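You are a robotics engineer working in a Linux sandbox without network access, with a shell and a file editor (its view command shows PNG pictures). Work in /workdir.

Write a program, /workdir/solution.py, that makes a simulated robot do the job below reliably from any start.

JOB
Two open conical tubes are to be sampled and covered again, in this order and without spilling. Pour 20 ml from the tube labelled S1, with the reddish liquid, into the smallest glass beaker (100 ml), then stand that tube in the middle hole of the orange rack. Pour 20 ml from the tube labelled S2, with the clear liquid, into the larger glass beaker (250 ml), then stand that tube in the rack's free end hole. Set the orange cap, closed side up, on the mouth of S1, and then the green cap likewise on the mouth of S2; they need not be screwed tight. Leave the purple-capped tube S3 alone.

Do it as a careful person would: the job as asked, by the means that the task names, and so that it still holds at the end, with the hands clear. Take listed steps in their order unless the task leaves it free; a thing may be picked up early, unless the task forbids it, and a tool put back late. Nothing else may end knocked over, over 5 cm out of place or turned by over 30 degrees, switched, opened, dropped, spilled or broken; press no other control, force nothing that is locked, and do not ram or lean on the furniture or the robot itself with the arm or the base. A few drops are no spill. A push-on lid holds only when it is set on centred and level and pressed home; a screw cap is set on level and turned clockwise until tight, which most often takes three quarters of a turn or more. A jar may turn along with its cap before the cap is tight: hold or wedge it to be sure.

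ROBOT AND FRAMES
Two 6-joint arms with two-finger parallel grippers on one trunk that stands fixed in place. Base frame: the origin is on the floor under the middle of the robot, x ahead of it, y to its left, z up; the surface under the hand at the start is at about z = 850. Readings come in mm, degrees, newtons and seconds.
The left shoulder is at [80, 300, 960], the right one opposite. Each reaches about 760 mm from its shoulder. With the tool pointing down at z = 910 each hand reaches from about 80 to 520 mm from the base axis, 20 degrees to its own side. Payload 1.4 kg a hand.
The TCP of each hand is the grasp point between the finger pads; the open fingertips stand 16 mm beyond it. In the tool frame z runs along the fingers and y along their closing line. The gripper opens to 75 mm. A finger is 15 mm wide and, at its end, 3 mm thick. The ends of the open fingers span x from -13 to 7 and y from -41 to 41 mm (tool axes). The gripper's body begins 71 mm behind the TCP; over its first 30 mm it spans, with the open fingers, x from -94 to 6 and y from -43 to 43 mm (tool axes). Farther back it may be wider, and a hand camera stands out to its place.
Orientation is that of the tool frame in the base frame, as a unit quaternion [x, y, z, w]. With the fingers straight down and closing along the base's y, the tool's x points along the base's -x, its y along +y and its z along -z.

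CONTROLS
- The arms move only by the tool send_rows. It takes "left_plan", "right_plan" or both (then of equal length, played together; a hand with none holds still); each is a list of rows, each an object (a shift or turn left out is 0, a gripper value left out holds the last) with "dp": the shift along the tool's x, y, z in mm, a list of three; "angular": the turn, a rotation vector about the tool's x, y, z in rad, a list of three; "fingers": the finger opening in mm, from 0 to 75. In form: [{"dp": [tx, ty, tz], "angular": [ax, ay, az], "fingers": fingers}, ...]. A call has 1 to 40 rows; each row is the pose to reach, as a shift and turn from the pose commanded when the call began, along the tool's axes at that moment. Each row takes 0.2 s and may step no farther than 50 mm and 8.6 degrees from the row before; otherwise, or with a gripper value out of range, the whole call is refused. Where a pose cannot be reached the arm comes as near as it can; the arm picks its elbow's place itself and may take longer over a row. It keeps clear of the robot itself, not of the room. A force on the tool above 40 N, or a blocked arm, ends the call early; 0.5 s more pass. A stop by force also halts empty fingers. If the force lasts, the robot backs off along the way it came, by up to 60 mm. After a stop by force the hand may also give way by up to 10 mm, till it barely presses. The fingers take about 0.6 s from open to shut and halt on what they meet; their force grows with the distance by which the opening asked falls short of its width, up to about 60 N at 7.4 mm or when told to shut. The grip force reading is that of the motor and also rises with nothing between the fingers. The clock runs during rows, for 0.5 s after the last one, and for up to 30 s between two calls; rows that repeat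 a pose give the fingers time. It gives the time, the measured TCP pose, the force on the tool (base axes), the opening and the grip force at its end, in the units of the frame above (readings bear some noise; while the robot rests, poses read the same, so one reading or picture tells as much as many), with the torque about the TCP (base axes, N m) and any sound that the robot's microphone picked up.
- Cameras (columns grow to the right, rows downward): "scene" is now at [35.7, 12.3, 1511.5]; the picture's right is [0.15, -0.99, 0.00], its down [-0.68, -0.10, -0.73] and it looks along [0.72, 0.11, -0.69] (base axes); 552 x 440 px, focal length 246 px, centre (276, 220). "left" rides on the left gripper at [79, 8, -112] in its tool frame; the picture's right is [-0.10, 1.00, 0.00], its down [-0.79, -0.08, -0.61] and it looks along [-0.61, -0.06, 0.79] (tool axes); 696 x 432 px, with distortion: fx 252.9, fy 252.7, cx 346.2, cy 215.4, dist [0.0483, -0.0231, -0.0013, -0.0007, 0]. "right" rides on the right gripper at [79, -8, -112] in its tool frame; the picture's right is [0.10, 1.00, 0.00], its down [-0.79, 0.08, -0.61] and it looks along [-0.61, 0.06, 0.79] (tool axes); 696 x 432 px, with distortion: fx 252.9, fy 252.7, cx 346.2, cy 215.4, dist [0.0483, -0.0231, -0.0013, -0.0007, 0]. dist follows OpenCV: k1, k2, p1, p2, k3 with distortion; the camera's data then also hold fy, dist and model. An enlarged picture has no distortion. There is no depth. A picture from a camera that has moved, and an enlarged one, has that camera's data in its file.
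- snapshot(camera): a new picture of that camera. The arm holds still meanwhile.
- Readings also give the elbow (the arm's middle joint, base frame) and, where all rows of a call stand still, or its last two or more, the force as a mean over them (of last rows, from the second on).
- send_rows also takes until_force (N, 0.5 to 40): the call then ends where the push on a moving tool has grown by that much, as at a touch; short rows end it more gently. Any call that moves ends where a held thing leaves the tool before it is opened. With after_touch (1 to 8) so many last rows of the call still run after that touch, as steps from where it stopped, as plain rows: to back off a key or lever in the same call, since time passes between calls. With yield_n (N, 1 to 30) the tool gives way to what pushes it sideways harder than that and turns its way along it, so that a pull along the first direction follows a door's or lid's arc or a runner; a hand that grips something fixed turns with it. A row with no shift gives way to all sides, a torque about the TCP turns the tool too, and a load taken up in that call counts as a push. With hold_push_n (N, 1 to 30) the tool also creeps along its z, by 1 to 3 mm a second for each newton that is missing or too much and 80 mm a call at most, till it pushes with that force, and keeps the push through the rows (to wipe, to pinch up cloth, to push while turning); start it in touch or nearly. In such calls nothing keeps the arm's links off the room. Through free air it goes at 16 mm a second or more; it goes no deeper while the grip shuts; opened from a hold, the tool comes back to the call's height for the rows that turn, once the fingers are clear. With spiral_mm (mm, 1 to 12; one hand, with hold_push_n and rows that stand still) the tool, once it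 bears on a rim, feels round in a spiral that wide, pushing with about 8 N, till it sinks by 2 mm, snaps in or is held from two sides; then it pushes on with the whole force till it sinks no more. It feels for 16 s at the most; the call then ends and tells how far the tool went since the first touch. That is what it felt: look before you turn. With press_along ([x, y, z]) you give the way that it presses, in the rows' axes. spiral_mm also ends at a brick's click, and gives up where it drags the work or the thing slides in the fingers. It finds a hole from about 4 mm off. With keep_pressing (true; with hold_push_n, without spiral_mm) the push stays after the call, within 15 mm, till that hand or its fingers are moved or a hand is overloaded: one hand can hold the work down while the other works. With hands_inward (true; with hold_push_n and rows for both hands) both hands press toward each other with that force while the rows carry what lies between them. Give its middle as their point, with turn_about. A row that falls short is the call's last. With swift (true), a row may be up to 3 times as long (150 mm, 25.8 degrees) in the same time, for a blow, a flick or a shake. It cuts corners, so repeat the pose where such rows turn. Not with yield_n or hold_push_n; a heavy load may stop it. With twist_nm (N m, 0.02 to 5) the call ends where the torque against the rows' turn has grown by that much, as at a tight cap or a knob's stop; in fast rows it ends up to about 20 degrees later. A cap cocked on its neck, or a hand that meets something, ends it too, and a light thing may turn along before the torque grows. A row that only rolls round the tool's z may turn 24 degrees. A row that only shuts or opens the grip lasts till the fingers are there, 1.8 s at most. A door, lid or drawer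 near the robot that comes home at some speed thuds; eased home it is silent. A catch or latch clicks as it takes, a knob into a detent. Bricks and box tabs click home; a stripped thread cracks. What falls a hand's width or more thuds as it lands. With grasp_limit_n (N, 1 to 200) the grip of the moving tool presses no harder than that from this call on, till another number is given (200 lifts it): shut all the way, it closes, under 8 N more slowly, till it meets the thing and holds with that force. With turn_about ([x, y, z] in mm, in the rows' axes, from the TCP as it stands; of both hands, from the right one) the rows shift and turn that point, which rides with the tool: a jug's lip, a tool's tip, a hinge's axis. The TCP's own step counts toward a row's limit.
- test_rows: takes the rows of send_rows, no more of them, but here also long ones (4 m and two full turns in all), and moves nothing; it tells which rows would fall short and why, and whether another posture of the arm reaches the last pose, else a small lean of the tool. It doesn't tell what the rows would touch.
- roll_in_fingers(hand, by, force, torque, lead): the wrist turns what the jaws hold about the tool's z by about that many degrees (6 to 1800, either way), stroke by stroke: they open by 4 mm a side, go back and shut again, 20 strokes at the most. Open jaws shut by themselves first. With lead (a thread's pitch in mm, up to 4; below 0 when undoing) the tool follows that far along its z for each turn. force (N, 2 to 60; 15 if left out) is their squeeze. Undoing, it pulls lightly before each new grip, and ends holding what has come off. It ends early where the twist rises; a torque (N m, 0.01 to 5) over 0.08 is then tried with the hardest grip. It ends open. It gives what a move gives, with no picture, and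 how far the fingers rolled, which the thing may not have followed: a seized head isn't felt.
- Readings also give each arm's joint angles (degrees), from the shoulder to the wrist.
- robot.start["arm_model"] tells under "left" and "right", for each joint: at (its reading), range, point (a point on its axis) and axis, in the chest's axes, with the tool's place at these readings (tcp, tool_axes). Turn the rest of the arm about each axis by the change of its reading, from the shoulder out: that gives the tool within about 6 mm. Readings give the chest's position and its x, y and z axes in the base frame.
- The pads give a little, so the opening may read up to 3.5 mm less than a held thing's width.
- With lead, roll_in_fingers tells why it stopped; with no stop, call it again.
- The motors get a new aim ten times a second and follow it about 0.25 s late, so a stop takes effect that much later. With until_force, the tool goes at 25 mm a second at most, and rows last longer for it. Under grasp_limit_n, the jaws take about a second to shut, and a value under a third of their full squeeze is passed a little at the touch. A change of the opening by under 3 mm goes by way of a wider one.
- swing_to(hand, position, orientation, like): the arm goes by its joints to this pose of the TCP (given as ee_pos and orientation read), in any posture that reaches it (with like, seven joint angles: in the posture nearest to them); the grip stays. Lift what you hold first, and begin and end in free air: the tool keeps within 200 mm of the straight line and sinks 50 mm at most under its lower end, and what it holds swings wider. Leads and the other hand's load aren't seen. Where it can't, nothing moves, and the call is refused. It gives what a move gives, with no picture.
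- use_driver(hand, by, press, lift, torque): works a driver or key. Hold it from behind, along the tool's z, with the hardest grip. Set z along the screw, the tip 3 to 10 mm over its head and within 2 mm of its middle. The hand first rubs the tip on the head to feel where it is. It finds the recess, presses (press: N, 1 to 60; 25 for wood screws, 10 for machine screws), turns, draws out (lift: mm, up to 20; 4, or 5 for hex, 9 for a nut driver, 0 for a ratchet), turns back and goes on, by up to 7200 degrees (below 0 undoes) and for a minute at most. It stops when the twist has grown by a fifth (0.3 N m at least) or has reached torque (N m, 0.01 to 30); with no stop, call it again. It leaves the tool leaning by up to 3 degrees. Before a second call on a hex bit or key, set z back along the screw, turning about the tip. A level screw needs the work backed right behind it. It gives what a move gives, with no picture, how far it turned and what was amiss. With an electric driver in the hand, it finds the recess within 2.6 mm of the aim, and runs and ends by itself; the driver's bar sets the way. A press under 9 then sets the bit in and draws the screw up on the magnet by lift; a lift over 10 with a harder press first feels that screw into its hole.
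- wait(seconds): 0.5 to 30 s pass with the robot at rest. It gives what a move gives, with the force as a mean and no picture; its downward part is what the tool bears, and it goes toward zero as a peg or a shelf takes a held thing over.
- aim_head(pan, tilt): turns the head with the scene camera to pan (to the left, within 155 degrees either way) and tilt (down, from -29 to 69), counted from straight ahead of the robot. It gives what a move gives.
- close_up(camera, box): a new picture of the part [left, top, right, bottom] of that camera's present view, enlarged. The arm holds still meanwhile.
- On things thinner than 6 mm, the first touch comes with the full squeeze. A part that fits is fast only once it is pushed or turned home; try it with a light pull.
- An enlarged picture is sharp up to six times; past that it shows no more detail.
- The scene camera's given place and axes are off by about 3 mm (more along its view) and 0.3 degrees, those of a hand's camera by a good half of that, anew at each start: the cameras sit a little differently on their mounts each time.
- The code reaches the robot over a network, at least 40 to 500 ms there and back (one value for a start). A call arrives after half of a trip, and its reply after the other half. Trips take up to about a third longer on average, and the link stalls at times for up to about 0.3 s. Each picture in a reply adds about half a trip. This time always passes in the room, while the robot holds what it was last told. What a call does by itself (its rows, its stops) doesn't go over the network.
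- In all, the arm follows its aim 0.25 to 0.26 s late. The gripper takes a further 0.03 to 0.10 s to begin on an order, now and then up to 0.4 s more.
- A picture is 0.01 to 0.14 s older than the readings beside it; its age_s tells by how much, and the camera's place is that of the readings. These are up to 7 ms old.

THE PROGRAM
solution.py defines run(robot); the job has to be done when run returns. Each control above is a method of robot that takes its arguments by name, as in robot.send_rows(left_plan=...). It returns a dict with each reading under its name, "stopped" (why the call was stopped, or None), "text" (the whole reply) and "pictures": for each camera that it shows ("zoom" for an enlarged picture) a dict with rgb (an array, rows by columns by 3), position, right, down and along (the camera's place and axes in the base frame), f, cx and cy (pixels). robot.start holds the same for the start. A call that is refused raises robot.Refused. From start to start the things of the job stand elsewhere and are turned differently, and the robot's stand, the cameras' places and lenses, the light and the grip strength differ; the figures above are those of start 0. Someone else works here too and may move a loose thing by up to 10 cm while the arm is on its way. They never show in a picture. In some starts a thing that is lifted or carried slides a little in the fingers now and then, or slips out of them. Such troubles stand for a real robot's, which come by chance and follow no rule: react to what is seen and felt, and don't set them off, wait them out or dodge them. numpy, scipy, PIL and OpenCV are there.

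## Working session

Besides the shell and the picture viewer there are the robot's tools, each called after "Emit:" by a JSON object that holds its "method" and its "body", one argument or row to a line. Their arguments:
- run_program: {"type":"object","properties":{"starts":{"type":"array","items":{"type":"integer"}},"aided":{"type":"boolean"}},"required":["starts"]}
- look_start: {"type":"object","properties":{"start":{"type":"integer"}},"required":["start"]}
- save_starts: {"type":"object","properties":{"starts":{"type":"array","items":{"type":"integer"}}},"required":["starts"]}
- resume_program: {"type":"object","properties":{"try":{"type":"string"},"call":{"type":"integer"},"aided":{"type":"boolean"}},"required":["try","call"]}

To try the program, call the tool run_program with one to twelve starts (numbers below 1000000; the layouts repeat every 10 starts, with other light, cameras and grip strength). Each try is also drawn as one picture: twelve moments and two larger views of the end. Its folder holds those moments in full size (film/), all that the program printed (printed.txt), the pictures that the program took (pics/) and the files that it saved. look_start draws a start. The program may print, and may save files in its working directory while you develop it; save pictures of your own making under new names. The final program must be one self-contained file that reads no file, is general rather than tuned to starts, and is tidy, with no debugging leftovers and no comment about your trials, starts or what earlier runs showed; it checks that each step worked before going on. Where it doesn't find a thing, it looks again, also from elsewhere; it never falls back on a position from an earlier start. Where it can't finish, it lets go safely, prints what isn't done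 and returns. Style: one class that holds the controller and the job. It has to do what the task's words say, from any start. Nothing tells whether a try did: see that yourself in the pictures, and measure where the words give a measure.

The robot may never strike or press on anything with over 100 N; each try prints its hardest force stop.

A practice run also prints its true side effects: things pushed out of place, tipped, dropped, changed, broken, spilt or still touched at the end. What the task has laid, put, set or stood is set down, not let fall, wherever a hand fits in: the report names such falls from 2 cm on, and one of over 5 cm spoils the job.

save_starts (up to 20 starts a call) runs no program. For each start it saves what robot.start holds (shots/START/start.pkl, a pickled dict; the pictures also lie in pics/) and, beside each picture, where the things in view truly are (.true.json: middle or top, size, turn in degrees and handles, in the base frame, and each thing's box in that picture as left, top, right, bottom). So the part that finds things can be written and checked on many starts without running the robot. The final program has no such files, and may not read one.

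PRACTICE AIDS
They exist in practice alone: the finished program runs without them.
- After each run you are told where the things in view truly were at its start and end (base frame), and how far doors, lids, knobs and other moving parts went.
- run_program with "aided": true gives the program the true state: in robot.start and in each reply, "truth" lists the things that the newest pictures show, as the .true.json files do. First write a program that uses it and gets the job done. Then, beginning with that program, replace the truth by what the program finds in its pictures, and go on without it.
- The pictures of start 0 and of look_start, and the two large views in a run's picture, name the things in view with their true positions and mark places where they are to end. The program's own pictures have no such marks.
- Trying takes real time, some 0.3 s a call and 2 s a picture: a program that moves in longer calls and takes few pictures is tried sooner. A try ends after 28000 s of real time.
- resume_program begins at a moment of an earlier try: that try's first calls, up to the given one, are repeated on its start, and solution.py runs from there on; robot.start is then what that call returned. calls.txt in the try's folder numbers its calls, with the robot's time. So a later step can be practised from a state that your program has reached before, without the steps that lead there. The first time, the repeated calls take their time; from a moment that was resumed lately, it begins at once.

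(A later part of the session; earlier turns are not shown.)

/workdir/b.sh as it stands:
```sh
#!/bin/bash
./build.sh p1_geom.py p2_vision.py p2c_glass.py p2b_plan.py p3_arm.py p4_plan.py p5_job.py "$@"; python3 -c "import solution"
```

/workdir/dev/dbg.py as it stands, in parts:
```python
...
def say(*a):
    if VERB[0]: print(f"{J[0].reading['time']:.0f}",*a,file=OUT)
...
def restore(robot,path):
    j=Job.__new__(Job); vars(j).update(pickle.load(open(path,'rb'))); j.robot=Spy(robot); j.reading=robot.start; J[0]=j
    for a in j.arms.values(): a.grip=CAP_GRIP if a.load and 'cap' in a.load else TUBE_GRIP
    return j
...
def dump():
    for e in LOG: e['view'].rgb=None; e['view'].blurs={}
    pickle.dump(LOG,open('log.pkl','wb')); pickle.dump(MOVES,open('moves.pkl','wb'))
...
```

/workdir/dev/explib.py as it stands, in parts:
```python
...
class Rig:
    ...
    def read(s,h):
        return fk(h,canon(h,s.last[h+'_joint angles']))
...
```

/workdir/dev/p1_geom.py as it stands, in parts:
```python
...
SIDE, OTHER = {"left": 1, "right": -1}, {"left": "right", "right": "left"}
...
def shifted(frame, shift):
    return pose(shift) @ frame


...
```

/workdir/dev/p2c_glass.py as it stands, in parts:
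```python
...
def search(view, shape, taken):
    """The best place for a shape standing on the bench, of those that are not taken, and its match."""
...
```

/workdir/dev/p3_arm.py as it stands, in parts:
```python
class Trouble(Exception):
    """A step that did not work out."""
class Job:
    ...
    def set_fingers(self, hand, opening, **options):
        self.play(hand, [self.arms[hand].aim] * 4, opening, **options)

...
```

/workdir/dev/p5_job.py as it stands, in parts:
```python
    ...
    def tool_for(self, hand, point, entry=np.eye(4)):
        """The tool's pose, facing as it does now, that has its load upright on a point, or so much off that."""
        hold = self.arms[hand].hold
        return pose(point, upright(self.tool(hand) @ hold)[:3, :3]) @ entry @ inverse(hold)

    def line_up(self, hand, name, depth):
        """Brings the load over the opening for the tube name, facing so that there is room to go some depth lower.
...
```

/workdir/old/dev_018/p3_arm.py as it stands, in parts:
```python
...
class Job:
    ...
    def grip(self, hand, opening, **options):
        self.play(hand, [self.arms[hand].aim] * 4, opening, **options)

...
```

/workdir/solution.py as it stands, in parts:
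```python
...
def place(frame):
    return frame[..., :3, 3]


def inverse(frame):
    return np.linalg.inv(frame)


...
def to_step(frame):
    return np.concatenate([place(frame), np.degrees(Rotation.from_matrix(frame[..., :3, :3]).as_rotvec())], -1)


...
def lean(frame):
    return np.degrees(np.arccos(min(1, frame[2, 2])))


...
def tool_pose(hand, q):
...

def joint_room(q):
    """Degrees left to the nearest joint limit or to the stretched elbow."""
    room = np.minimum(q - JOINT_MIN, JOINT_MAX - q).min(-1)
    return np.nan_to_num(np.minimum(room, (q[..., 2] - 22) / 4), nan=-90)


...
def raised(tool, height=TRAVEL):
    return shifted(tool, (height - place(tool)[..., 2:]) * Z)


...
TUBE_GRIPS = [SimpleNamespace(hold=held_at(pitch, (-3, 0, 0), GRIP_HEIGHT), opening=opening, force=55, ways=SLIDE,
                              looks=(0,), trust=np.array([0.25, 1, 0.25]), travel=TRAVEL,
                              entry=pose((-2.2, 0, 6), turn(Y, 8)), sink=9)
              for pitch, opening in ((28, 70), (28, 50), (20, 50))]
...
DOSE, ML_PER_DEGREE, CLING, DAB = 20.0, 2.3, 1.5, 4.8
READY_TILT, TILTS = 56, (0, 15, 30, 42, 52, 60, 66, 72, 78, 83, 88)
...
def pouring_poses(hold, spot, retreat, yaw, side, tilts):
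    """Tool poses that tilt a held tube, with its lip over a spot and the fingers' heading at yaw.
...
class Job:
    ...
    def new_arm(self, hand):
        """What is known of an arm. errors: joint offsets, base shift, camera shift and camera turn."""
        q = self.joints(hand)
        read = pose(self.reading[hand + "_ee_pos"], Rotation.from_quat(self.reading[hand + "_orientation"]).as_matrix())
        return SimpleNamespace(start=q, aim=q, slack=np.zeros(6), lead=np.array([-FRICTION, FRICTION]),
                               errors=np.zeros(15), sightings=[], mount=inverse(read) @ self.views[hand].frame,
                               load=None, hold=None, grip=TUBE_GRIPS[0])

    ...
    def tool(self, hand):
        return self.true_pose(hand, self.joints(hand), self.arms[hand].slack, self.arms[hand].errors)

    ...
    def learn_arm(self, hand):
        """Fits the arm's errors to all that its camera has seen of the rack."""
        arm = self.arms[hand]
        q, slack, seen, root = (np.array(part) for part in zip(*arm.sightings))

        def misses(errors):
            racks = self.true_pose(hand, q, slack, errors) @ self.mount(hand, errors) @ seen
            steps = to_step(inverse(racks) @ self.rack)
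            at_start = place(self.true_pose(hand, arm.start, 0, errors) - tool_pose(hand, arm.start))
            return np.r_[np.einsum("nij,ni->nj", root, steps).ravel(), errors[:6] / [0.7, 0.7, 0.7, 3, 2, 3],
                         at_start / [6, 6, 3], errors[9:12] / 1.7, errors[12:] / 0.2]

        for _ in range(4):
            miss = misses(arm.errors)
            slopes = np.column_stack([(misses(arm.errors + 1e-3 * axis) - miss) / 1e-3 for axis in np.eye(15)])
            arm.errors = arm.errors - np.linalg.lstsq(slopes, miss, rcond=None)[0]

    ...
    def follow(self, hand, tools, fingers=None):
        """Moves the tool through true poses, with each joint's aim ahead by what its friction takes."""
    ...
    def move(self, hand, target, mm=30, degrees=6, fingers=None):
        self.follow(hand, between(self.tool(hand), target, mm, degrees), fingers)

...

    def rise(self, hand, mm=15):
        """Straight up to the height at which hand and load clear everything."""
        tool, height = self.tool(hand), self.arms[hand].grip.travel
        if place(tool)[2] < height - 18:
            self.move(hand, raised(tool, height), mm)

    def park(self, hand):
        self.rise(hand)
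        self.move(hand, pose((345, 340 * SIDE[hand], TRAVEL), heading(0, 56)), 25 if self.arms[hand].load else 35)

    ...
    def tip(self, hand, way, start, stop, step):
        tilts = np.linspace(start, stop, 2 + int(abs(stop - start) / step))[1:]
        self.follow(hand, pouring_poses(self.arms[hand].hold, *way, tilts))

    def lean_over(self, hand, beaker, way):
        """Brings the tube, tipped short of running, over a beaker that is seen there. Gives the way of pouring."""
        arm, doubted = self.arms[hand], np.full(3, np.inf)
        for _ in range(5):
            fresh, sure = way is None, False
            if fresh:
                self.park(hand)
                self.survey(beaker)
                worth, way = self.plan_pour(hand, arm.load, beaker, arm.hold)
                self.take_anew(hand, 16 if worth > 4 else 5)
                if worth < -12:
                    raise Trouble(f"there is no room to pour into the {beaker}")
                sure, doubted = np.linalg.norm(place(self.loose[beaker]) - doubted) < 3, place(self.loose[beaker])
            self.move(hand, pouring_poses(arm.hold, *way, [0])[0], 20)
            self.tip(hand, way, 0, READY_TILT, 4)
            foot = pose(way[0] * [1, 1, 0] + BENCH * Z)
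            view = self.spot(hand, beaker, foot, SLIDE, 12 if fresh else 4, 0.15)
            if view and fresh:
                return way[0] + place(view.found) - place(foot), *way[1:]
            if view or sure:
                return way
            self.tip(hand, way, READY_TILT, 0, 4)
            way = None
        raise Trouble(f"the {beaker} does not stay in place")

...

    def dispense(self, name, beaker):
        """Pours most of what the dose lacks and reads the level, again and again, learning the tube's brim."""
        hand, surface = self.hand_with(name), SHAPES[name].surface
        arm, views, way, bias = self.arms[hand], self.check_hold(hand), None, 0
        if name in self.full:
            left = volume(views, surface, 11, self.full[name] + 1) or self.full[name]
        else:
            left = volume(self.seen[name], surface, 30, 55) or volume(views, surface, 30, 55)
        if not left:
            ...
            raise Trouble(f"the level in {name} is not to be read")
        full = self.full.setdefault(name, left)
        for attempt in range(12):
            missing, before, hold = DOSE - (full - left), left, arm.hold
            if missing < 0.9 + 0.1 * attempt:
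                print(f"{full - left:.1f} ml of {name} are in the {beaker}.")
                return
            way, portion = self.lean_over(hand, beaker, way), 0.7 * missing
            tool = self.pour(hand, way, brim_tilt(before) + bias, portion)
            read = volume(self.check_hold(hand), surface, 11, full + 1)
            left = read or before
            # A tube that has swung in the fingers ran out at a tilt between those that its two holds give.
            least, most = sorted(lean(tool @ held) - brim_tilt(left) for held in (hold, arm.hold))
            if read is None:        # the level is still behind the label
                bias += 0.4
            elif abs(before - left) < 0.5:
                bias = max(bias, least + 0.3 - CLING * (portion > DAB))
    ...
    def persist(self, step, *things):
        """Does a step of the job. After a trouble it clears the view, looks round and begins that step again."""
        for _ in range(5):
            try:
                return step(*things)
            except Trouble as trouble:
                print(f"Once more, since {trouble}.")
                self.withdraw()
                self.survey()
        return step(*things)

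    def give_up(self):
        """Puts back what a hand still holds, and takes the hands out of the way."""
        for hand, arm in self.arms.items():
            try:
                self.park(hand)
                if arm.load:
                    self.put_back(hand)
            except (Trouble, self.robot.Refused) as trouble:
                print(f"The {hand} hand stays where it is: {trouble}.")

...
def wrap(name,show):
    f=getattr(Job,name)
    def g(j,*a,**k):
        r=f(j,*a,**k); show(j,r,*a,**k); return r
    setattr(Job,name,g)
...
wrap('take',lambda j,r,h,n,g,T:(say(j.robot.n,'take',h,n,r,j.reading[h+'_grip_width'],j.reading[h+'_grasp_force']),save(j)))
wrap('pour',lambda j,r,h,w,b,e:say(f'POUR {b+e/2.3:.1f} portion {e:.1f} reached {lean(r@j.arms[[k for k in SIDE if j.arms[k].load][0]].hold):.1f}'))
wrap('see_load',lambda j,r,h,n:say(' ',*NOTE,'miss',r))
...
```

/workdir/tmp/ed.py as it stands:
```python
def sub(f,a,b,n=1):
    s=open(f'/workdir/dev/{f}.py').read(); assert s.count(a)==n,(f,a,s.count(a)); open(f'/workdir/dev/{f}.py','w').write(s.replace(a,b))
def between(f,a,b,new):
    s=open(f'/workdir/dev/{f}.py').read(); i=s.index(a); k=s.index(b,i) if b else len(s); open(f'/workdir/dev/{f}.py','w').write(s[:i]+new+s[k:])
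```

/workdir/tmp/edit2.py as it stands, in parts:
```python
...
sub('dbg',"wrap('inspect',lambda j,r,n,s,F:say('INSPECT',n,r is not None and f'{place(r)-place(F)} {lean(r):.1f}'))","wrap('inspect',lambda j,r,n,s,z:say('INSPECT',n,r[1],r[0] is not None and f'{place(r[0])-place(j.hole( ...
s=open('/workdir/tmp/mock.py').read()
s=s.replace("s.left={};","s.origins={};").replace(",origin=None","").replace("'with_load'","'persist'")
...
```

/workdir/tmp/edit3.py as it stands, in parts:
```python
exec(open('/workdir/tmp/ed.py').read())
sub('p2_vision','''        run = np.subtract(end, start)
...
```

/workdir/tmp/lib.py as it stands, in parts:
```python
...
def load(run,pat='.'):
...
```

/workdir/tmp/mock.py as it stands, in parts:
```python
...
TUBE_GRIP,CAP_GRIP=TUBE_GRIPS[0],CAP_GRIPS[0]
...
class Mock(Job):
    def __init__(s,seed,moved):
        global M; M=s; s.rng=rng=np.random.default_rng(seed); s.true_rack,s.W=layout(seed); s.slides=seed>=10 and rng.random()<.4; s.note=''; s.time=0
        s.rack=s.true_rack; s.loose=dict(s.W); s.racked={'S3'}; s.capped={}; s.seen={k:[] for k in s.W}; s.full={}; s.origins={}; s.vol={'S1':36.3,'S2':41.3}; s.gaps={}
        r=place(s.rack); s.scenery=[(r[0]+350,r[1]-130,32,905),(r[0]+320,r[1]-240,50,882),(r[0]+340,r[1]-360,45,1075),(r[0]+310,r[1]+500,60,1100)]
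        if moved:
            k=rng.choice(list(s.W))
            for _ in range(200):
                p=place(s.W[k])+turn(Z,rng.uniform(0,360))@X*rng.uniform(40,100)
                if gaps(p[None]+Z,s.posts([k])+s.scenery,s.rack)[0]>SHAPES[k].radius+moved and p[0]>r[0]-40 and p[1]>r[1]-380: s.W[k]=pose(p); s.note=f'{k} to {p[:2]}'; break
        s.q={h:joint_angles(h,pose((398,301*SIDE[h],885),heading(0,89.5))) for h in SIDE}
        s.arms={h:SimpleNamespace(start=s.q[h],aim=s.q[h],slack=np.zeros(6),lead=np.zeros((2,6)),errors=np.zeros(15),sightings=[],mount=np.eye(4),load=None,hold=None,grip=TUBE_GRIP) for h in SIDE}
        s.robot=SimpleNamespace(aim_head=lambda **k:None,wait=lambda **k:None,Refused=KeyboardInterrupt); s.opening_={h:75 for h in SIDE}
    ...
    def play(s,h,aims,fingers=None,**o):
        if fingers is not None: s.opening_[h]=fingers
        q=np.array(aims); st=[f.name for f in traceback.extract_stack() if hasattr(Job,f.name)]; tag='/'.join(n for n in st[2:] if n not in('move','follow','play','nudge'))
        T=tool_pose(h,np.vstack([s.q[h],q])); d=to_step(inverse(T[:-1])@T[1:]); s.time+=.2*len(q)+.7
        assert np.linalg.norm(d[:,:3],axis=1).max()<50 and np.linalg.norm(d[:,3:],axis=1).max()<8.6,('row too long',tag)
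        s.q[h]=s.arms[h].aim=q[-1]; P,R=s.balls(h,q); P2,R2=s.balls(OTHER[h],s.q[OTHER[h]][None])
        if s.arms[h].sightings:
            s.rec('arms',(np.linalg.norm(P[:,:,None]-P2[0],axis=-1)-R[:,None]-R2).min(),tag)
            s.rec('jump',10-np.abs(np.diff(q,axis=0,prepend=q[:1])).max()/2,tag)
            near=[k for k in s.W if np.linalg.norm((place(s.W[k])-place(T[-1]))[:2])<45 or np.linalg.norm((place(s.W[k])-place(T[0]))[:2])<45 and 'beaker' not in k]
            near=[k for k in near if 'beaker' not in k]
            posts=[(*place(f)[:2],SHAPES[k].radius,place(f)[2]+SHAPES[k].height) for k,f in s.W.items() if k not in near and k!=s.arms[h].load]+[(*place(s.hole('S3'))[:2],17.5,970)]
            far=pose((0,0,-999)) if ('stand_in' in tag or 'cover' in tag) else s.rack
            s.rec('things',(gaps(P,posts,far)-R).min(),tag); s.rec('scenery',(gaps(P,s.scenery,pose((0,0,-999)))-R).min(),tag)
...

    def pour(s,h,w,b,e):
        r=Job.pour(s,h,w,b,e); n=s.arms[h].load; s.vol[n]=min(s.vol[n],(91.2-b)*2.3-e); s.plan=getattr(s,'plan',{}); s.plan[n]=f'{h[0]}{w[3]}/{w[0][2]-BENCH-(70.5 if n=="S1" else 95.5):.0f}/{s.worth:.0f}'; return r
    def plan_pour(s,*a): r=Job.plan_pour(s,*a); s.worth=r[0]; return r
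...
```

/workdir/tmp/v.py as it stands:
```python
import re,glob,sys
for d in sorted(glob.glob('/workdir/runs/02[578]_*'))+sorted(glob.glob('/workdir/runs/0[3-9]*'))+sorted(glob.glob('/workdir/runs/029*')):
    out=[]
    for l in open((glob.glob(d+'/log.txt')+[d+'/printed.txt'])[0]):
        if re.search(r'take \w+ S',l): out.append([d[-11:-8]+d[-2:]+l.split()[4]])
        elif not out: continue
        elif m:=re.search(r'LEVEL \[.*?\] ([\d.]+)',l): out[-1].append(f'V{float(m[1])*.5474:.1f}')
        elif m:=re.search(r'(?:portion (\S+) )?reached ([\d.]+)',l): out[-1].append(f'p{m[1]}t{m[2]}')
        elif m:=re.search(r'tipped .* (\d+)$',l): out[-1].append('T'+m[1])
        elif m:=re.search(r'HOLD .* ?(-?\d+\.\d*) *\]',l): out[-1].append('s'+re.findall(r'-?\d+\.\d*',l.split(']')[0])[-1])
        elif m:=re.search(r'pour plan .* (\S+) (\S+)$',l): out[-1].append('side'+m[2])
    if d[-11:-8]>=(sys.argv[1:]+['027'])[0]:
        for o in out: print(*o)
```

View /workdir/runs/034_start84/film.png

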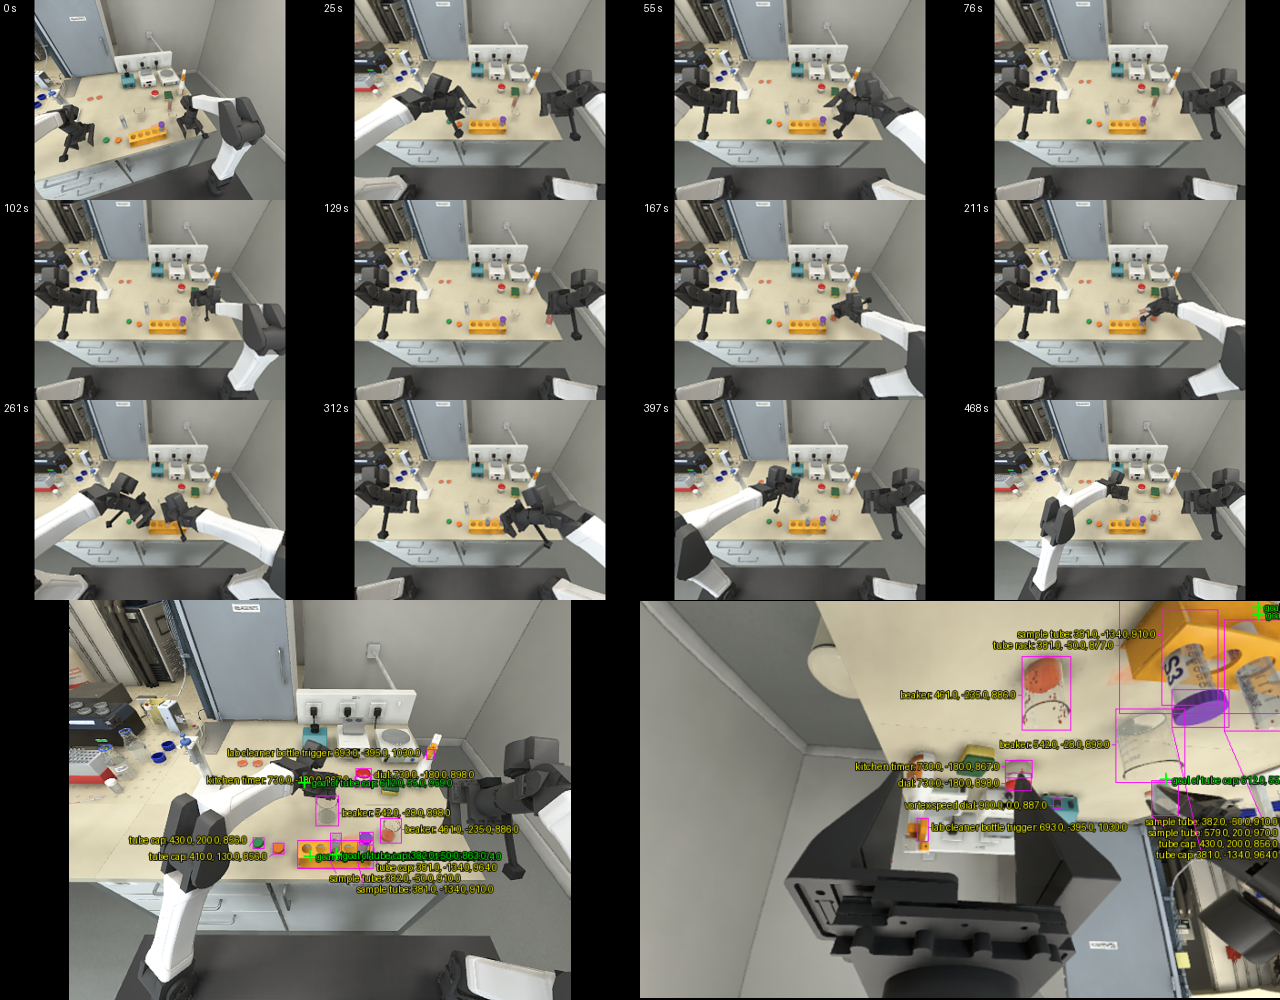

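```bash
cd /workdir && python3 tmp/v.py 034; cut -c1-150 runs/034_start84/log.txt | head -12; echo; cut -c1-150 runs/034_start89/log.txt | head -50
```

```text
03480S1 s0. V36.6 side-56 p14.0t81.0 s0. V22.8 p4.4t82.9 s1.1 V16.5
03480S1
03480S2 s-1.8 V41.3 side-48 p14.0t79.0 s-3.6 V33.2 p8.4t81.5 s-3.4 V25.1 p2.7t82.7 s-3.5 V21.3
03481S1 s-0.2 V36.3 side48 p14.0t81.1 s-0.5 V24.8 p5.9t83.0 s-0.6 V19.8 p2.4t84.1 s-0.6 V17.6 p0.9t84.5 s-0.6 V16.1
03481S2 s-0. V41.3 side-56 p14.0t79.1 s-0.3 V29.0 p5.4t81.2 s-0.5 V26.1 p3.3t82.5 s-0.6 V22.9 p1.2t83.0 s-0.6 V21.7
03482S1 s-0.2 V36.4 side-48 p14.0t81.4 s-0.4 V23.4 p4.9t83.1 s-0.5 V18.6 p1.5t83.8 s-0.6 V16.3
03482S2 s-0.2 V41.4 side56 p14.0t78.9 s-0.1 V28.8 p5.2t81.2 s0.2 V23.8 p1.7t81.9 s0.3 V21.3
03483S1 s-0.3 V36.5 side-48 p14.0t81.3 s-0.4 V21.4 p3.5t82.8 s-0.3 V17.8 p0.9t83.3 s-0.4 V16.8
03483S2 s0.1 V41.1 side-64 p14.0t79.4 s-0.5 V28.4 p5.1t81.0 s-0.6 V25.5 p3.1t82.3 s-0.7 V22.1
03484S1 s-1. V36.6 side48 p14.0t81.3 s-4.9 V24.1 side-48 p5.3t83.1 s-4.9 V17.1
03484S2 s0.5 V41.3 side-48 p14.0t79.0 s0.4 V29.1 p5.4t81.2 s0.3 V25.6
03485S1 s0.6 V36.1 side-64 p14.0t81.3 s-4.5 V26.4 side-56 p7.2t82.2 s-4.4 V20.3 p2.9t83.6 s-4.8 V17.0
03485S2 s-1.5 V41.3 side-48 p14.0t79.0 s-1.2 V29.6 p5.8t81.3 s-2.6 V25.7 side48 p3.1t82.0 s-4.6 V20.5
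03486S1 s-0.8 V36.5 side-48 p14.0t81.4 s-1. V21.2 p3.3t82.8 s-1.4 V17.6 p0.8t83.2 s-1.1 V16.2
03486S2 s-1.5 V41.2 side-48 p14.0t79.2 s-1.6 V29.8 p6.1t81.7 s-1.7 V22.8 p1.1t82.2 s-1.5 V21.9
03487S1 s0.5 V36.3 side48 p14.0t81.4 s0.2 V25.3 p6.3t83.8 s0. V18.2 p1.3t84.4 s0. V16.3
03487S2 s-0.3 V41.4 side48 p14.0t78.7 s-0.4 V26.1 p3.3t80.2 s-0.4 V23.2 p1.2t80.7 s-0.5 V22.4
03488S1 s-0.7 V36.1 side48 p14.0t81.4 s-1.3 V24.1 p5.6t83.5 s-1. V18.8 p1.9t84.3 s-1.2 V16.3
03488S2 s-0.3 V41.3 side-56 p14.0t79.2 s-0.5 V29.9 p6.0t81.5 s-0.7 V23.9 p1.8t82.2 s-0.8 V21.6
03489S1 s-1.8 V36.1 side56 p14.0t81.5 s-9.5 V27.3 side48
03489S1 s-8.3 V27.2 side48
03489S1 s0.5 V27.2 side48 p7.8t82.4 s0.3 V20.9 p3.4t83.7 s-0. V18.3 p1.6t84.2 s0. V15.8
03489S2 s-1.1 V41.2 side-56 p14.0t79.2 s-0.9 V29.6 p5.8t81.4 s-1.6 V23.8 p1.8t82.2 s-3.2 V22.2
44 calib left 6 [  0.2  -0.2   0.1  -5.2   0.7   2.6 -28.7   3.4   4.1   2.3  -1.3  -1.3  -0.3  -0.2  -0.1]
74 calib right 6 [ 0.1 -0.7  0.3  4.9  1.7 -0.1 12.9  8.1 -4.9  3.7 -1.6 -5.1 -0.2  0.1  0.2]
74 pick plan S1 [ 555.3 -245.4  850. ] 21 right 70
92 48 spot r S1 0.73 d [-0.2 -3.6]
99 51 spot r S1 0.67 d [-1.6  0.9  0.3]
115 58 take right S1 True 27.0 52.0
125 60 HOLD 0.79 [ 0.7  0.4  0.6 -1. ] swing 0.79
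125 LEVEL [40, 48] 66.9 0.54 67.0 66.8
149 pour plan 15 [ 453.5 -231.4  958.5] 10 48
177 POUR 81.4 portion 14.0 reached 81.3
186 87 HOLD 0.83 [ 1.6  1.1  1.1 -4.9] swing 0.78
186 LEVEL [87, 89] 44.0 0.58 43.9 44.0

40 calib left 6 [-0.2 -0.4 -0.   0.4 -4.1 -1.7 -4.4 -5.8 -2.   2.  -0.2  0.  -0.3  0.   0. ]
68 calib right 6 [-0.5 -0.3  0.6  4.  -0.3  2.3 13.4  4.5 -2.7  1.  -0.7 -1.8 -0.4  0.1  0.1]
68 pick plan S1 [ 523.9 -280.4  850. ] 15 right 70
84 48 spot r S1 0.65 d [-6.1  3.9]
91 51 spot r S1 0.76 d [ 2.6 -0.2 -4.6]
103 56 take right S1 True 26.9 53.4
112 58 HOLD 0.82 [ 5.4  0.7 -4.1 -1.8] swing 0.84
112 LEVEL [40, 48] 65.9 0.35 67.3 65.0
116 pour plan 15 [ 479.5 -204.1  958.5] 13 56
146 POUR 81.6 portion 14.0 reached 81.5
154 78 HOLD 0.84 [17.2  0.9 -2.4 -9.5] swing 0.82
154 LEVEL [78, 80] 49.9 0.58 49.9 49.9
158 pour plan 16 [ 479.4 -204.1  948.5] 5 48
184 TROUBLE the tube slides in the fingers
186 pick plan S1 [ 531.8 -280.9  850. ] 19 right 70
200 111 spot r S1 0.66 d [-6.1  2.4]
206 114 spot r S1 0.69 d [ 2.3  1.1 -4.6]
218 119 take right S1 True 27.2 52.3
227 121 HOLD 0.78 [ 4.   0.5 -3.3 -8.3] swing 0.83
227 LEVEL [121, 123] 49.6 0.47 49.9 49.2
231 pour plan 3 [ 479.4 -204.1  958.5] 5 48
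257 TROUBLE the tube slides in the fingers
260 pick plan S1 [ 542.3 -279.8  850. ] 20 right 70
272 154 spot r S1 0.66 d [-6.3  2.6]
279 157 spot r S1 0.63 d [ 1.8  0.4 -4.3]
292 163 take right S1 True 26.7 52.9
301 165 HOLD 0.81 [ 0.1  0.  -4.2  0.5] swing 0.84
301 LEVEL [165, 167] 49.7 0.54 49.8 49.6
304 pour plan 15 [ 479.4 -204.1  958.5] 13 48
333 POUR 82.8 portion 7.8 reached 82.4
342 185 HOLD 0.83 [ 0.3  0.2 -4.2  0.3] swing 0.83
342 LEVEL [185, 187] 38.1 0.64 38.0 38.1
364 POUR 83.7 portion 3.4 reached 83.7
373 197 HOLD 0.82 [ 0.5  0.3 -4.3 -0. ] swing 0.83
373 LEVEL [197, 199] 33.5 0.61 33.6 33.5
395 POUR 84.2 portion 1.6 reached 84.2
404 209 HOLD 0.82 [ 0.6  0.4 -4.4  0. ] swing 0.82
404 LEVEL [209, 211] 28.8 0.50 28.9 28.4
418   222 S1 0.58 d [ 1.  -0.4 -0.4 -1.1  0.1] lean 7.9 miss [ 0.2 -0.1 28.4]
429   232 S1 0.61 d [-1.2 -0.3  0.3  0.2 -0.3] lean 7.8 miss [-1.9 -1.   5.3]
444 LOWER True 1.1 [-0.3, 0.1, 1.2]
478 INSPECT S1 True [ 0.2 -0.3 -5.5] 2.1
478 pick plan S2 [635.7 160.  850. ] 20 left 70
487 261 spot l S2 0.69 d [-6.9 -0.1]
494 264 spot l S2 0.67 d [ 2.7 -1.  -2.4]
506 269 take left S2 True 27.4 53.4
516 271 HOLD 0.78 [ 2.3 -0.5 -1.8 -1.1] swing 0.83
516 LEVEL [258, 261] 75.3 0.67 76.0 74.6
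519 pour plan 15 [586.5  62.1 983.5] -24 -56
550 POUR 79.4 portion 14.0 reached 79.2
```

```bash
cd /workdir && for d in runs/034*; do echo -n "${d:5} "; grep -h -E "INSPECT|LOWER|CAP" $d/log.txt | sed 's/^[0-9]* //;s/INSPECT //;s/LOWER \(\w*\) \([-0-9.]*\).*/L\1\2/' | tr '\n' '|'; echo; done; grep -E "beaker|rack_views" runs/034*/log.txt | cut -c6-120; cat tmp/margins.py; python3 tmp/margins.py 034
```

```text
034_start80 LTrue1.3|S1 True [-1.1 -1.1 -6.7] 0.7|LTrue0.1|S2 True [  1.1  -0.2 -10.5] 1.1|CAP True|S1 True [-2.8  1.6  0.4] 0.2|CAP True|S2 True [-3.1  0.9  0.3] 0.3|S1 True [-3.1  1.8  0.3] 0.3|
034_start81 LTrue2.4|S1 True [ 2.3  0.4 -9.9] 2.3|LTrue0.6|S2 True [ 1.6  2.3 -4.2] 1.6|CAP True|S1 True [-2.9 -0.3  0.6] 0.4|CAP True|S2 True [-1.4 -0.4  0.6] 0.2|S1 True [-3.1  0.1  0.6] 0.2|
034_start82 LTrue1.3|S1 True [ 1.3 -1.1 -8.2] 1.9|LTrue0.2|S2 True [ 1.   0.3 -4.5] 0.8|CAP True|S1 True [-2.4  1.4  0.4] 0.3|CAP True|S2 True [-3.5  0.   0.3] 0.2|S1 True [-2.4  1.7  0.4] 0.3|
034_start83 LTrue1.1|S1 True [ 1.2 -2.8 -5.5] 2.0|LTrue-0.3|S2 True [ 1.4 -0.3 -8.2] 0.7|CAP True|S1 True [-0.3  0.4  0.2] 0.5|CAP True|S2 True [-0.9  0.   0.4] 0.1|S1 True [-0.8  0.2  0.2] 0.4|
034_start84 LTrue1.7|S1 True [ 1.4  0.2 -2.1] 1.3|
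034_start85 LTrue7.1|S1 True [ 2.8 -0.1 -3.8] 3.3|LTrue0.9|S2 True [ 1.3 -0.5 -4.8] 1.2|CAP True|S1 True [-4.   0.3  0.5] 0.3|CAP True|S2 True [-3.3  1.9  0.6] 0.2|S1 True [-4.   0.5  0.3] 0.1|
034_start86 LTrue1.6|S1 True [ 1.2  2.5 -7.9] 2.0|LTrue1.2|S2 True [ 0.   0.7 -8.4] 1.0|CAP True|S1 True [-2.1  1.4  0.6] 0.3|CAP True|S2 True [-2.2 -0.2  0.6] 0.6|S1 True [-2.1  1.4  0.5] 0.4|
034_start87 LTrue1.6|S1 True [ 1.   2.7 -5.1] 1.8|LTrue0.9|S2 True [-1.7 -0.6 -6.8] 0.7|CAP True|S1 True [-2.2  0.5  0.3] 0.3|CAP True|S2 True [-1.   0.2  0.5] 0.3|S1 True [-2.7  0.4  0.3] 0.2|
034_start88 LTrue2.4|S1 True [ 1.6 -0.5 -6.6] 1.6|LTrue1.5|S2 True [ 1.5  2.8 -8.4] 1.4|CAP True|S1 True [-2.3  1.1  0.6] 0.3|CAP True|S2 True [-3.   2.1  0.9] 0.0|S1 True [-2.2  1.3  0.7] 0.1|
034_start89 LTrue1.1|S1 True [ 0.2 -0.3 -5.5] 2.1|LTrue0.6|S2 True [ 2.4  0.  -7. ] 2.3|CAP True|S1 True [-1.5  1.1  0.6] 0.3|CAP True|S2 True [-0.9 -0.3  0.7] 0.2|S1 True [-1.7  1.3  0.5] 0.2|
034_start83/log.txt:385 174 spot l large beaker 0.41 d [-4.3  6.2]
034_start84/log.txt:211 104 spot r small beaker 0.47 d [ 4.6 -8.9]
034_start85/log.txt:116 71 spot r small beaker 0.38 d [-6.8  1.8]
034_start86/log.txt:104 71 spot r small beaker 0.48 d [-6.1  2.9]
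034_start88/log.txt:173 99 spot r small beaker 0.30 d [-0.3 -0.4]
import pickle,glob,re,sys,collections
import numpy as np
from types import SimpleNamespace
S=collections.defaultdict(list)
for d in sorted(glob.glob('/workdir/runs/0*')):
    n=d.split('/')[-1]
    if n[:3]<sys.argv[1] or not glob.glob(d+'/log.txt') or n[:3] in('030','032'): continue
    tag=n[1:3]+'/'+n.split('start')[1]
    for e in pickle.load(open(d+'/log.pkl','rb')):
        for f in e['fits']:
            t=e['tag'].split('/'); S[('/'.join(t[-2:]),e['cam']=='scene',f['name'])].append((f['score'],f"{tag}:{e['call']}"))
    for l in open(d+'/log.txt'):
        if m:=re.search(r'LEVEL \[(\d+).*?\] ([\d.]+) ([\d.]+) (.*)',l):
            x=[float(a) for a in m[4].split()]; S[('level',0,'')].append((float(m[3]),f'{tag}:{m[1]}')); S[('level -spread',0,'')].append((-np.ptp(x),f'{tag}:{m[1]}'))
        if m:=re.search(r'(pour|pick) plan (?:\D+\[.*?\] )?(-?\d+)',l): S[(m[1]+' plan',0,'')].append((float(m[2]),tag))
for k,v in sorted(S.items(),key=str):
    v.sort(); print(k[0],'scene' if k[1] else '',k[2],len(v),f'med {v[len(v)//2][0]:.2f} low',' '.join(f'{a:.2f}({b})' for a,b in v[:3]))
close_in/spot  S1 26 med 0.71 low 0.59(34/88:51) 0.61(34/88:48) 0.63(34/86:51)
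close_in/spot  S2 20 med 0.69 low 0.57(34/83:150) 0.58(34/81:184) 0.64(34/87:155)
close_in/spot  green cap 27 med 0.76 low 0.73(34/81:365) 0.73(34/81:370) 0.73(34/83:320)
close_in/spot  orange cap 27 med 0.82 low 0.79(34/86:276) 0.80(34/80:299) 0.80(34/86:271)
dispense/check_hold  ends 164 med 0.80 low 0.74(34/88:166) 0.74(34/88:168) 0.74(34/85:179)
dispense/check_hold scene ends 82 med 0.80 low 0.70(34/88:82) 0.73(34/88:62) 0.76(34/82:63)
hunt/spot  small beaker 2 med 0.66 low 0.55(34/84:100) 0.66(34/84:76)
hunt/spot scene S1 16 med 0.82 low 0.70(34/88:40) 0.80(34/85:40) 0.80(34/82:40)
hunt/spot scene S2 20 med 0.88 low 0.81(34/85:165) 0.81(34/85:41) 0.86(34/86:41)
hunt/spot scene green cap 19 med 0.72 low 0.67(34/88:45) 0.67(34/88:317) 0.68(34/86:45)
hunt/spot scene large beaker 22 med 0.79 low 0.71(34/88:152) 0.72(34/88:177) 0.73(34/87:43)
hunt/spot scene orange cap 19 med 0.86 low 0.83(34/88:44) 0.83(34/88:261) 0.84(34/87:251)
hunt/spot scene small beaker 36 med 0.72 low 0.42(34/84:70) 0.42(34/84:97) 0.42(34/84:158)
inspect/rack_views  green cap 18 med 0.70 low 0.65(34/81:411) 0.65(34/81:413) 0.66(34/83:378)
inspect/rack_views  orange cap 36 med 0.85 low 0.81(34/86:326) 0.81(34/86:328) 0.82(34/86:400)
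inspect/rack_views  top 38 med 0.96 low 0.93(34/85:267) 0.93(34/85:269) 0.94(34/88:251)
lean_over/spot  large beaker 31 med 0.50 low 0.33(34/88:180) 0.34(34/83:202) 0.35(34/86:215)
lean_over/spot  small beaker 30 med 0.47 low 0.30(34/88:99) 0.33(34/88:85) 0.34(34/85:105)
level -spread   82 med -0.20 low -3.00(34/83:147) -2.30(34/89:40) -1.60(34/85:40)
level   82 med 0.58 low 0.34(34/87:79) 0.35(34/89:40) 0.36(34/82:40)
pick plan   18 med 22.00 low 18.00(34/85) 18.00(34/86) 18.00(34/88)
pour plan   26 med 15.00 low 3.00(34/89) 9.00(34/85) 12.00(34/84)
see_load/rack_views  S1 48 med 0.63 low 0.58(34/89:222) 0.58(34/89:224) 0.61(34/87:123)
see_load/rack_views  S2 48 med 0.71 low 0.65(34/85:244) 0.65(34/85:246) 0.65(34/80:248)
see_load/rack_views  green cap 62 med 0.54 low 0.42(34/88:336) 0.42(34/88:338) 0.43(34/88:355)
see_load/rack_views  orange cap 68 med 0.68 low 0.53(34/83:277) 0.53(34/83:279) 0.61(34/81:320)
see_load/rack_views  top 130 med 0.89 low 0.78(34/88:294) 0.78(34/88:296) 0.78(34/81:395)
```

```bash
cd /workdir && cat > tmp/slides.py <<'EOF'
import re,glob,sys,numpy as np
np.set_printoptions(precision=1,suppress=True,linewidth=170)
N=0
for d in sorted(glob.glob('/workdir/runs/0*')):
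    f=(glob.glob(d+'/log.txt')+[d+'/printed.txt'])[0]
    if d[-11:-8]<sys.argv[1]: continue
    out=[];prev=None;N+=1
    for l in open(f):
        if m:=re.search(r'take \w+ (S\d|\w+ cap)',l): prev=np.zeros(4); nm=m[1]; first=True
        elif (m:=re.search(r'HOLD [\d.]+ \[(.*?)\]',l)) and prev is not None:
            h=np.array(m[1].split(),float); dd=h-prev
            if (np.linalg.norm(dd[:3])>(6 if first else 2.5)) or abs(dd[3])>2.5: out.append(f"{nm}{'lift' if first else 'pour'}{dd}")
            prev=h; first=False
        elif m:=re.search(r'\d+ (S1|S2|orange|green) +[\d.]+ d \[(.*?)\]',l):
            h=np.array(m[2].split(),float)
            if np.linalg.norm(h[:3])>3.5 or abs(h[4])>4.5: out.append(f"{m[1]}set{h}")
    if out: print(d[-11:],*out)
print(N)
EOF
python3 tmp/slides.py 025
```

```text
025_start42 S2pour[ 2.2 -0.3 -0.4 -2.8] S2pour[-1.5 -0.1  0.2  2.7]
025_start43 S1lift[ 0.6  0.1  0.1 -6.1]
025_start51 S1set[-3.9  0.2  1.5  0.8  1.2] S2pour[ 3.9 -0.5  0.4 -2.7] S2set[-1.7 -0.2  4.2 -2.3  1.8] S2pour[-2.1 -0.6  4.6  3.1]
027_start43 S1pour[ 8.1  0.8 -0.2 -7.2] S1pour[ 2.6  0.   0.2 -2. ] S2lift[-5.2 -0.3 -5.7  0.4] orangeset[-0.7 -1.1 -4.   0.2  1.7]
027_start46 S1set[  0.2  -0.3 -17.   -0.4  -3.1] S1set[-0.7  0.1 17.5  0.4  0.8] S2pour[10.7  0.  -0.8 -8.4] S2pour[ 1.7  0.  -5.9 -0.6]
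028_start46 S2pour[ 2.5 -0.1 -0.3 -3.1]
028_start50 S1pour[-2.1 -0.1  6.3  1.5] orangeset[0.5 0.  3.9 0.  0.6]
029_start46 S1lift[ 2.8  1.7 -1.1 -2.9] S1pour[ 4.3  0.   1.9 -4.2] S1pour[ 0.5  0.   2.5 -0.8] S2pour[ 6.7  0.1  0.9 -6.2] S2pour[1.2 0.2 2.3 0.1] orangeset[ 1.3 -0.2 -3.6  1.5  0.5]
029_start62 S2pour[ 3.4 -0.3  0.4 -3.4]
029_start63 S1pour[ 3.7  0.6  0.2 -3.2] S1pour[ 0.3  0.2  4.6 -0.8] S2pour[ 5.9  0.   6.4 -3.9] orangeset[-1.4 -1.  -4.2  0.7  0.8]
029_start64 S1pour[-0.3  0.1  3.  -0.1] S2pour[ 3.6 -0.3 -0.5 -4.3] S2pour[ 7.3  0.  11.2 -7. ] S2pour[-1.4 -0.3  3.6  0.8] greenset[-1.   0.  -3.8  1.2  2.1]
033_start75 S1lift[  1.8  -0.2 -12.4  -2.2] S1pour[ 1.2  0.5  4.8 -1.6]
033_start77 S1pour[ 2.5  0.1  1.1 -2.2] S2pour[-1.6  0.   2.2  1.2] S2pour[ 3.1 -0.1  9.3 -2.2] S2set[ 2.8  0.4  2.4  0.7 -3.2]
033_start79 S1pour[ 3.6  0.   2.3 -3.2]
034_start80 S1pour[-2.4 -0.1 12.9  1.1] S1set[-2.5  0.3  4.1 -0.3 -0.7] S2set[ 6.4 -0.4  4.1 -0.3 -3.7]
034_start84 S1pour[ 0.9  0.7  0.5 -3.9]
034_start85 S1pour[ 5.   1.   1.8 -5.1] S1pour[0.2 0.2 3.3 0.1] S1pour[ 0.8  0.   3.4 -0.4]
034_start88 greenset[-3.3 -0.8  1.  -0.8  1.6]
034_start89 S1lift[ 5.4  0.7 -4.1 -1.8] S1pour[11.8  0.2  1.7 -7.7] S1lift[ 4.   0.5 -3.3 -8.3]
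41
```

```bash
cd /workdir && cp -r dev old/dev_034 && cat > tmp/edit4.py <<'EOF'
exec(open('/workdir/tmp/ed.py').read())
sub('p1_geom','''def joint_room(q):''','''def in_short_steps(hand, start, aims):
    """Joint aims with more put in between wherever the tool would step farther than one row may."""
    path = np.vstack([start, aims])
    steps = to_step(inverse(tool_pose(hand, path[:-1])) @ tool_pose(hand, path[1:]))
    counts = 1 + (np.linalg.norm(steps.reshape(-1, 2, 3), axis=2) // [46, 8]).max(1).astype(int)
    return np.vstack([np.linspace(a, b, count + 1)[1:] for a, b, count in zip(path, path[1:], counts)])


def joint_room(q):''')
sub('p3_arm','''        arm = self.arms[hand]
        for first in range(0, len(aims), 40):
            part = np.array(aims[first:first + 40])
''','''        arm = self.arms[hand]
        aims = in_short_steps(hand, arm.aim, aims)
        for part in np.split(aims, range(40, len(aims), 40)):
''')
sub('p3_arm','load=None, hold=None, grip=TUBE_GRIPS[0])','load=None, hold=None, grip=TUBE_GRIPS[0], way=None)')
between('p3_arm','    def rise','    def park','''    def tip(self, hand, start, stop, step):
        """Tilts the held tube along the arm's way of pouring."""
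        arm, tilts = self.arms[hand], np.linspace(start, stop, 2 + int(abs(stop - start) / step))[1:]
        self.follow(hand, pouring_poses(arm.hold, *arm.way, tilts))

    def rise(self, hand, mm=15):
        """Up to the height at which hand and load clear everything: straight, or back along the way of pouring."""
        arm = self.arms[hand]
        if arm.way:
            self.tip(hand, lean(self.tool(hand) @ arm.hold), 0, 4)
            arm.way = None
        if place(self.tool(hand))[2] < arm.grip.travel - 18:
            self.move(hand, raised(self.tool(hand), arm.grip.travel), mm)

''')
between('p5_job','    def tip','    def lean_over','')
sub('p5_job','''            self.tip(hand, way, 0, READY_TILT, 4)
''','''            arm.way = way
            self.tip(hand, 0, READY_TILT, 4)
''')
sub('p5_job','''                return way[0] + place(view.found) - place(foot), *way[1:]
            if view or sure:
                return way
            self.tip(hand, way, READY_TILT, 0, 4)
            way = None
''','''                arm.way = way[0] + place(view.found) - place(foot), *way[1:]
            if view or sure:
                return arm.way
            way = None
''')
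between('p5_job','    def pour(','    def dispense','''    def pour(self, hand, brim, portion):
        """Tips the tube slowly past its brim to let out so many ml. Gives the tool's pose that this amounts to."""
        arm, end = self.arms[hand], brim + portion / ML_PER_DEGREE
        self.tip(hand, READY_TILT, brim - 3, 2)
        if portion > DAB:
            self.tip(hand, brim - 3, end, 0.4)
            self.reading = self.robot.wait(seconds=2.5)
            reached = self.tool(hand)
            self.tip(hand, end, READY_TILT, 4)
            return reached
        down, back = np.arange(end + CLING, brim - 3, -0.4)[::-1], np.arange(end + CLING, READY_TILT, -2)
        self.follow(hand, pouring_poses(arm.hold, *arm.way, [*down, *back]))
        return pouring_poses(arm.hold, *arm.way, [end])[0]

''')
sub('p5_job','self.pour(hand, way, brim_tilt','self.pour(hand, brim_tilt')
sub('p5_job','''            except Trouble as trouble:
                print(f"Once''','''            except (Trouble, self.robot.Refused) as trouble:
                print(f"Once''')
sub('dbg',"wrap('pour',lambda j,r,h,w,b,e:","wrap('pour',lambda j,r,h,b,e:")
s=open('/workdir/tmp/mock.py').read()
s=s.replace("def pour(s,h,w,b,e):\n        r=Job.pour(s,h,w,b,e);","def pour(s,h,b,e):\n        w=s.arms[h].way; r=Job.pour(s,h,b,e);").replace("grip=TUBE_GRIP)","grip=TUBE_GRIP,way=None)").replace("q=np.array(aims); st","q=in_short_steps(h,s.q[h],aims); s.extra=getattr(s,'extra',0)+len(q)-len(aims); st")
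open('/workdir/tmp/mock.py','w').write(s)
EOF
python3 tmp/edit4.py && ./b.sh && python3 - <<'EOF'
import sys; sys.path.insert(0,'/workdir')
from solution import *
import pickle,glob
np.set_printoptions(precision=1,suppress=True,linewidth=170)
# how long were rows in the recorded runs
W=[]
for d in sorted(glob.glob('/workdir/runs/034*')):
    M=pickle.load(open(d+'/moves.pkl','rb')); last={}
    for m in M:
        h=m['hand']
        if h in last:
            a=in_short_steps(h,last[h],m['aims'])
            if len(a)>len(m['aims']):
                T=tool_pose(h,np.vstack([last[h],m['aims']])); s=to_step(inverse(T[:-1])@T[1:]); T=tool_pose(h,np.vstack([last[h],a])); s2=to_step(inverse(T[:-1])@T[1:])
                print(d[-2:],m['call'],m['tag'][-30:],len(a)-len(m['aims']),np.linalg.norm(s.reshape(-1,2,3),axis=2).max(0),np.linalg.norm(s2.reshape(-1,2,3),axis=2).max(0))
            else: assert np.allclose(a,m['aims'])
        last[h]=m['aims'][-1]
print(len(np.split(np.zeros((40,6)),range(40,40,40))),[len(p) for p in np.split(np.zeros((81,6)),range(40,81,40))])
EOF
python3 tmp/mock.py 0 12 0 q
```

```text
81 102 /dispense/pour/tip/follow/play 1 [13.8  8.1] [13.8  5.7]
81 114 /dispense/pour/tip/follow/play 1 [22.   8.6] [14.2  5.7]
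84 216 /dispense/pour/tip/follow/play 1 [20.1  8.7] [10.9  5.7]
86 218 /dispense/pour/tip/follow/play 1 [22.2  8.2] [13.1  5.9]
87 103 /dispense/pour/tip/follow/play 1 [22.8  8.6] [13.4  5.7]
87 193 /dispense/pour/tip/follow/play 1 [15.2  8.2] [14.6  5.8]
88 102 /dispense/pour/tip/follow/play 1 [17.1  8.4] [14.3  5.7]
89 207 /dispense/pour/tip/follow/play 1 [16.   8.3] [14.8  5.7]
1 [40, 40, 1]
bad 0
```

```bash
cd /workdir && cat dev/e15.py; ls runs/034_start82/*.pkl; grep -n take runs/034_start82/log.txt
cat > dev/e16.py <<'EOF'


def run(robot):
    j=restore(robot,'/workdir/runs/034_start82/job_56.pkl')
    for a in j.arms.values(): a.way=None
    j.get_ready=lambda:None
    h=next(h for h in SIDE if j.arms[h].load); j.move(h,shifted(j.tool(h),0*Z))
    # faults: a trouble while tipped; the orange cap let go off-centre; the green cap lost just above the bench
    done=set(); _tip=Job.tip; _hook=Job.hook; _lower=Job.lower_cap; _take=Job.take
    def tip(j,h,a,b,s):
        if a>80 and 'tip' not in done: done.add('tip'); raise Trouble('injected while tipped')
        _tip(j,h,a,b,s)
    def lower(j,h,n):
        if 'askew' in done: return _lower(j,h,n)
        done.add('askew'); m=j.line_up(h,n,3); j.move(h,j.tool_for(h,m+[0,4,8]),2); j.move(h,j.tool_for(h,m+[0,4,1]),1); return True
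    def take(j,h,n,g,T):
        r=_take(j,h,n,g,T)
        if n=='green cap' and 'lost' not in done: done.add('lost'); j.move(h,shifted(T,[0,15,25]),10); j.set_fingers(h,50)
        return r
    Job.tip,Job.lower_cap,Job.take=tip,lower,take
    try: j.run()
    finally: say('calls',j.robot.n); dump()
EOF
```

```text
def run(robot):
    import glob
    p=sorted(glob.glob('/workdir/runs/031_start70/job_*.pkl'),key=lambda s:int(s.split('_')[-1][:-4]))[0]
    j=restore(robot,p); h=next(k for k in SIDE if j.arms[k].load); a=j.arms[h]; n=a.load; b='small beaker'
    try:
        v=j.volume(n,j.seen[n],30,55); j.check_hold(h); way=None; bias=0
        for portion in (9,8,4.5):
            way=j.lean_over(h,b,way); brim=brim_tilt(v)+bias; end=brim+portion/2.3
            j.tip(h,way,READY_TILT,brim-3,2); j.tip(h,way,brim-3,end,.4); t0=j.reading['time']
            for k in range(12):
                w=j.look('scene',box(way[0]-[25,25,60],way[0]+[25,25,10]),0.1,tag='stream'); j.reading=j.robot.wait(seconds=.5); print(f"{j.reading['time']-t0:.1f}",end=' ')
            T=j.tool(h); j.tip(h,way,end,0,4)
            v=j.volume(n,j.check_hold(h),11,v+1); bias=lean(T@a.hold)-brim_tilt(v); print(f'{v:.1f} bias {bias:.2f}')
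    finally: dump()
runs/034_start82/job_166.pkl
runs/034_start82/job_306.pkl
runs/034_start82/job_369.pkl
runs/034_start82/job_57.pkl
runs/034_start82/log.pkl
runs/034_start82/moves.pkl
6:88 57 take right S1 True 27.4 54.0
27:283 166 take left S2 True 26.8 53.7
52:501 306 take left orange cap True 34.1 15.2
64:579 369 take left green cap True 33.9 13.1
```

```bash
cd /workdir && sed -i 's/job_56/job_57/' dev/e16.py && ./b.sh dbg.py e16.py; rm -f log.txt
```

```text
(no output)
```

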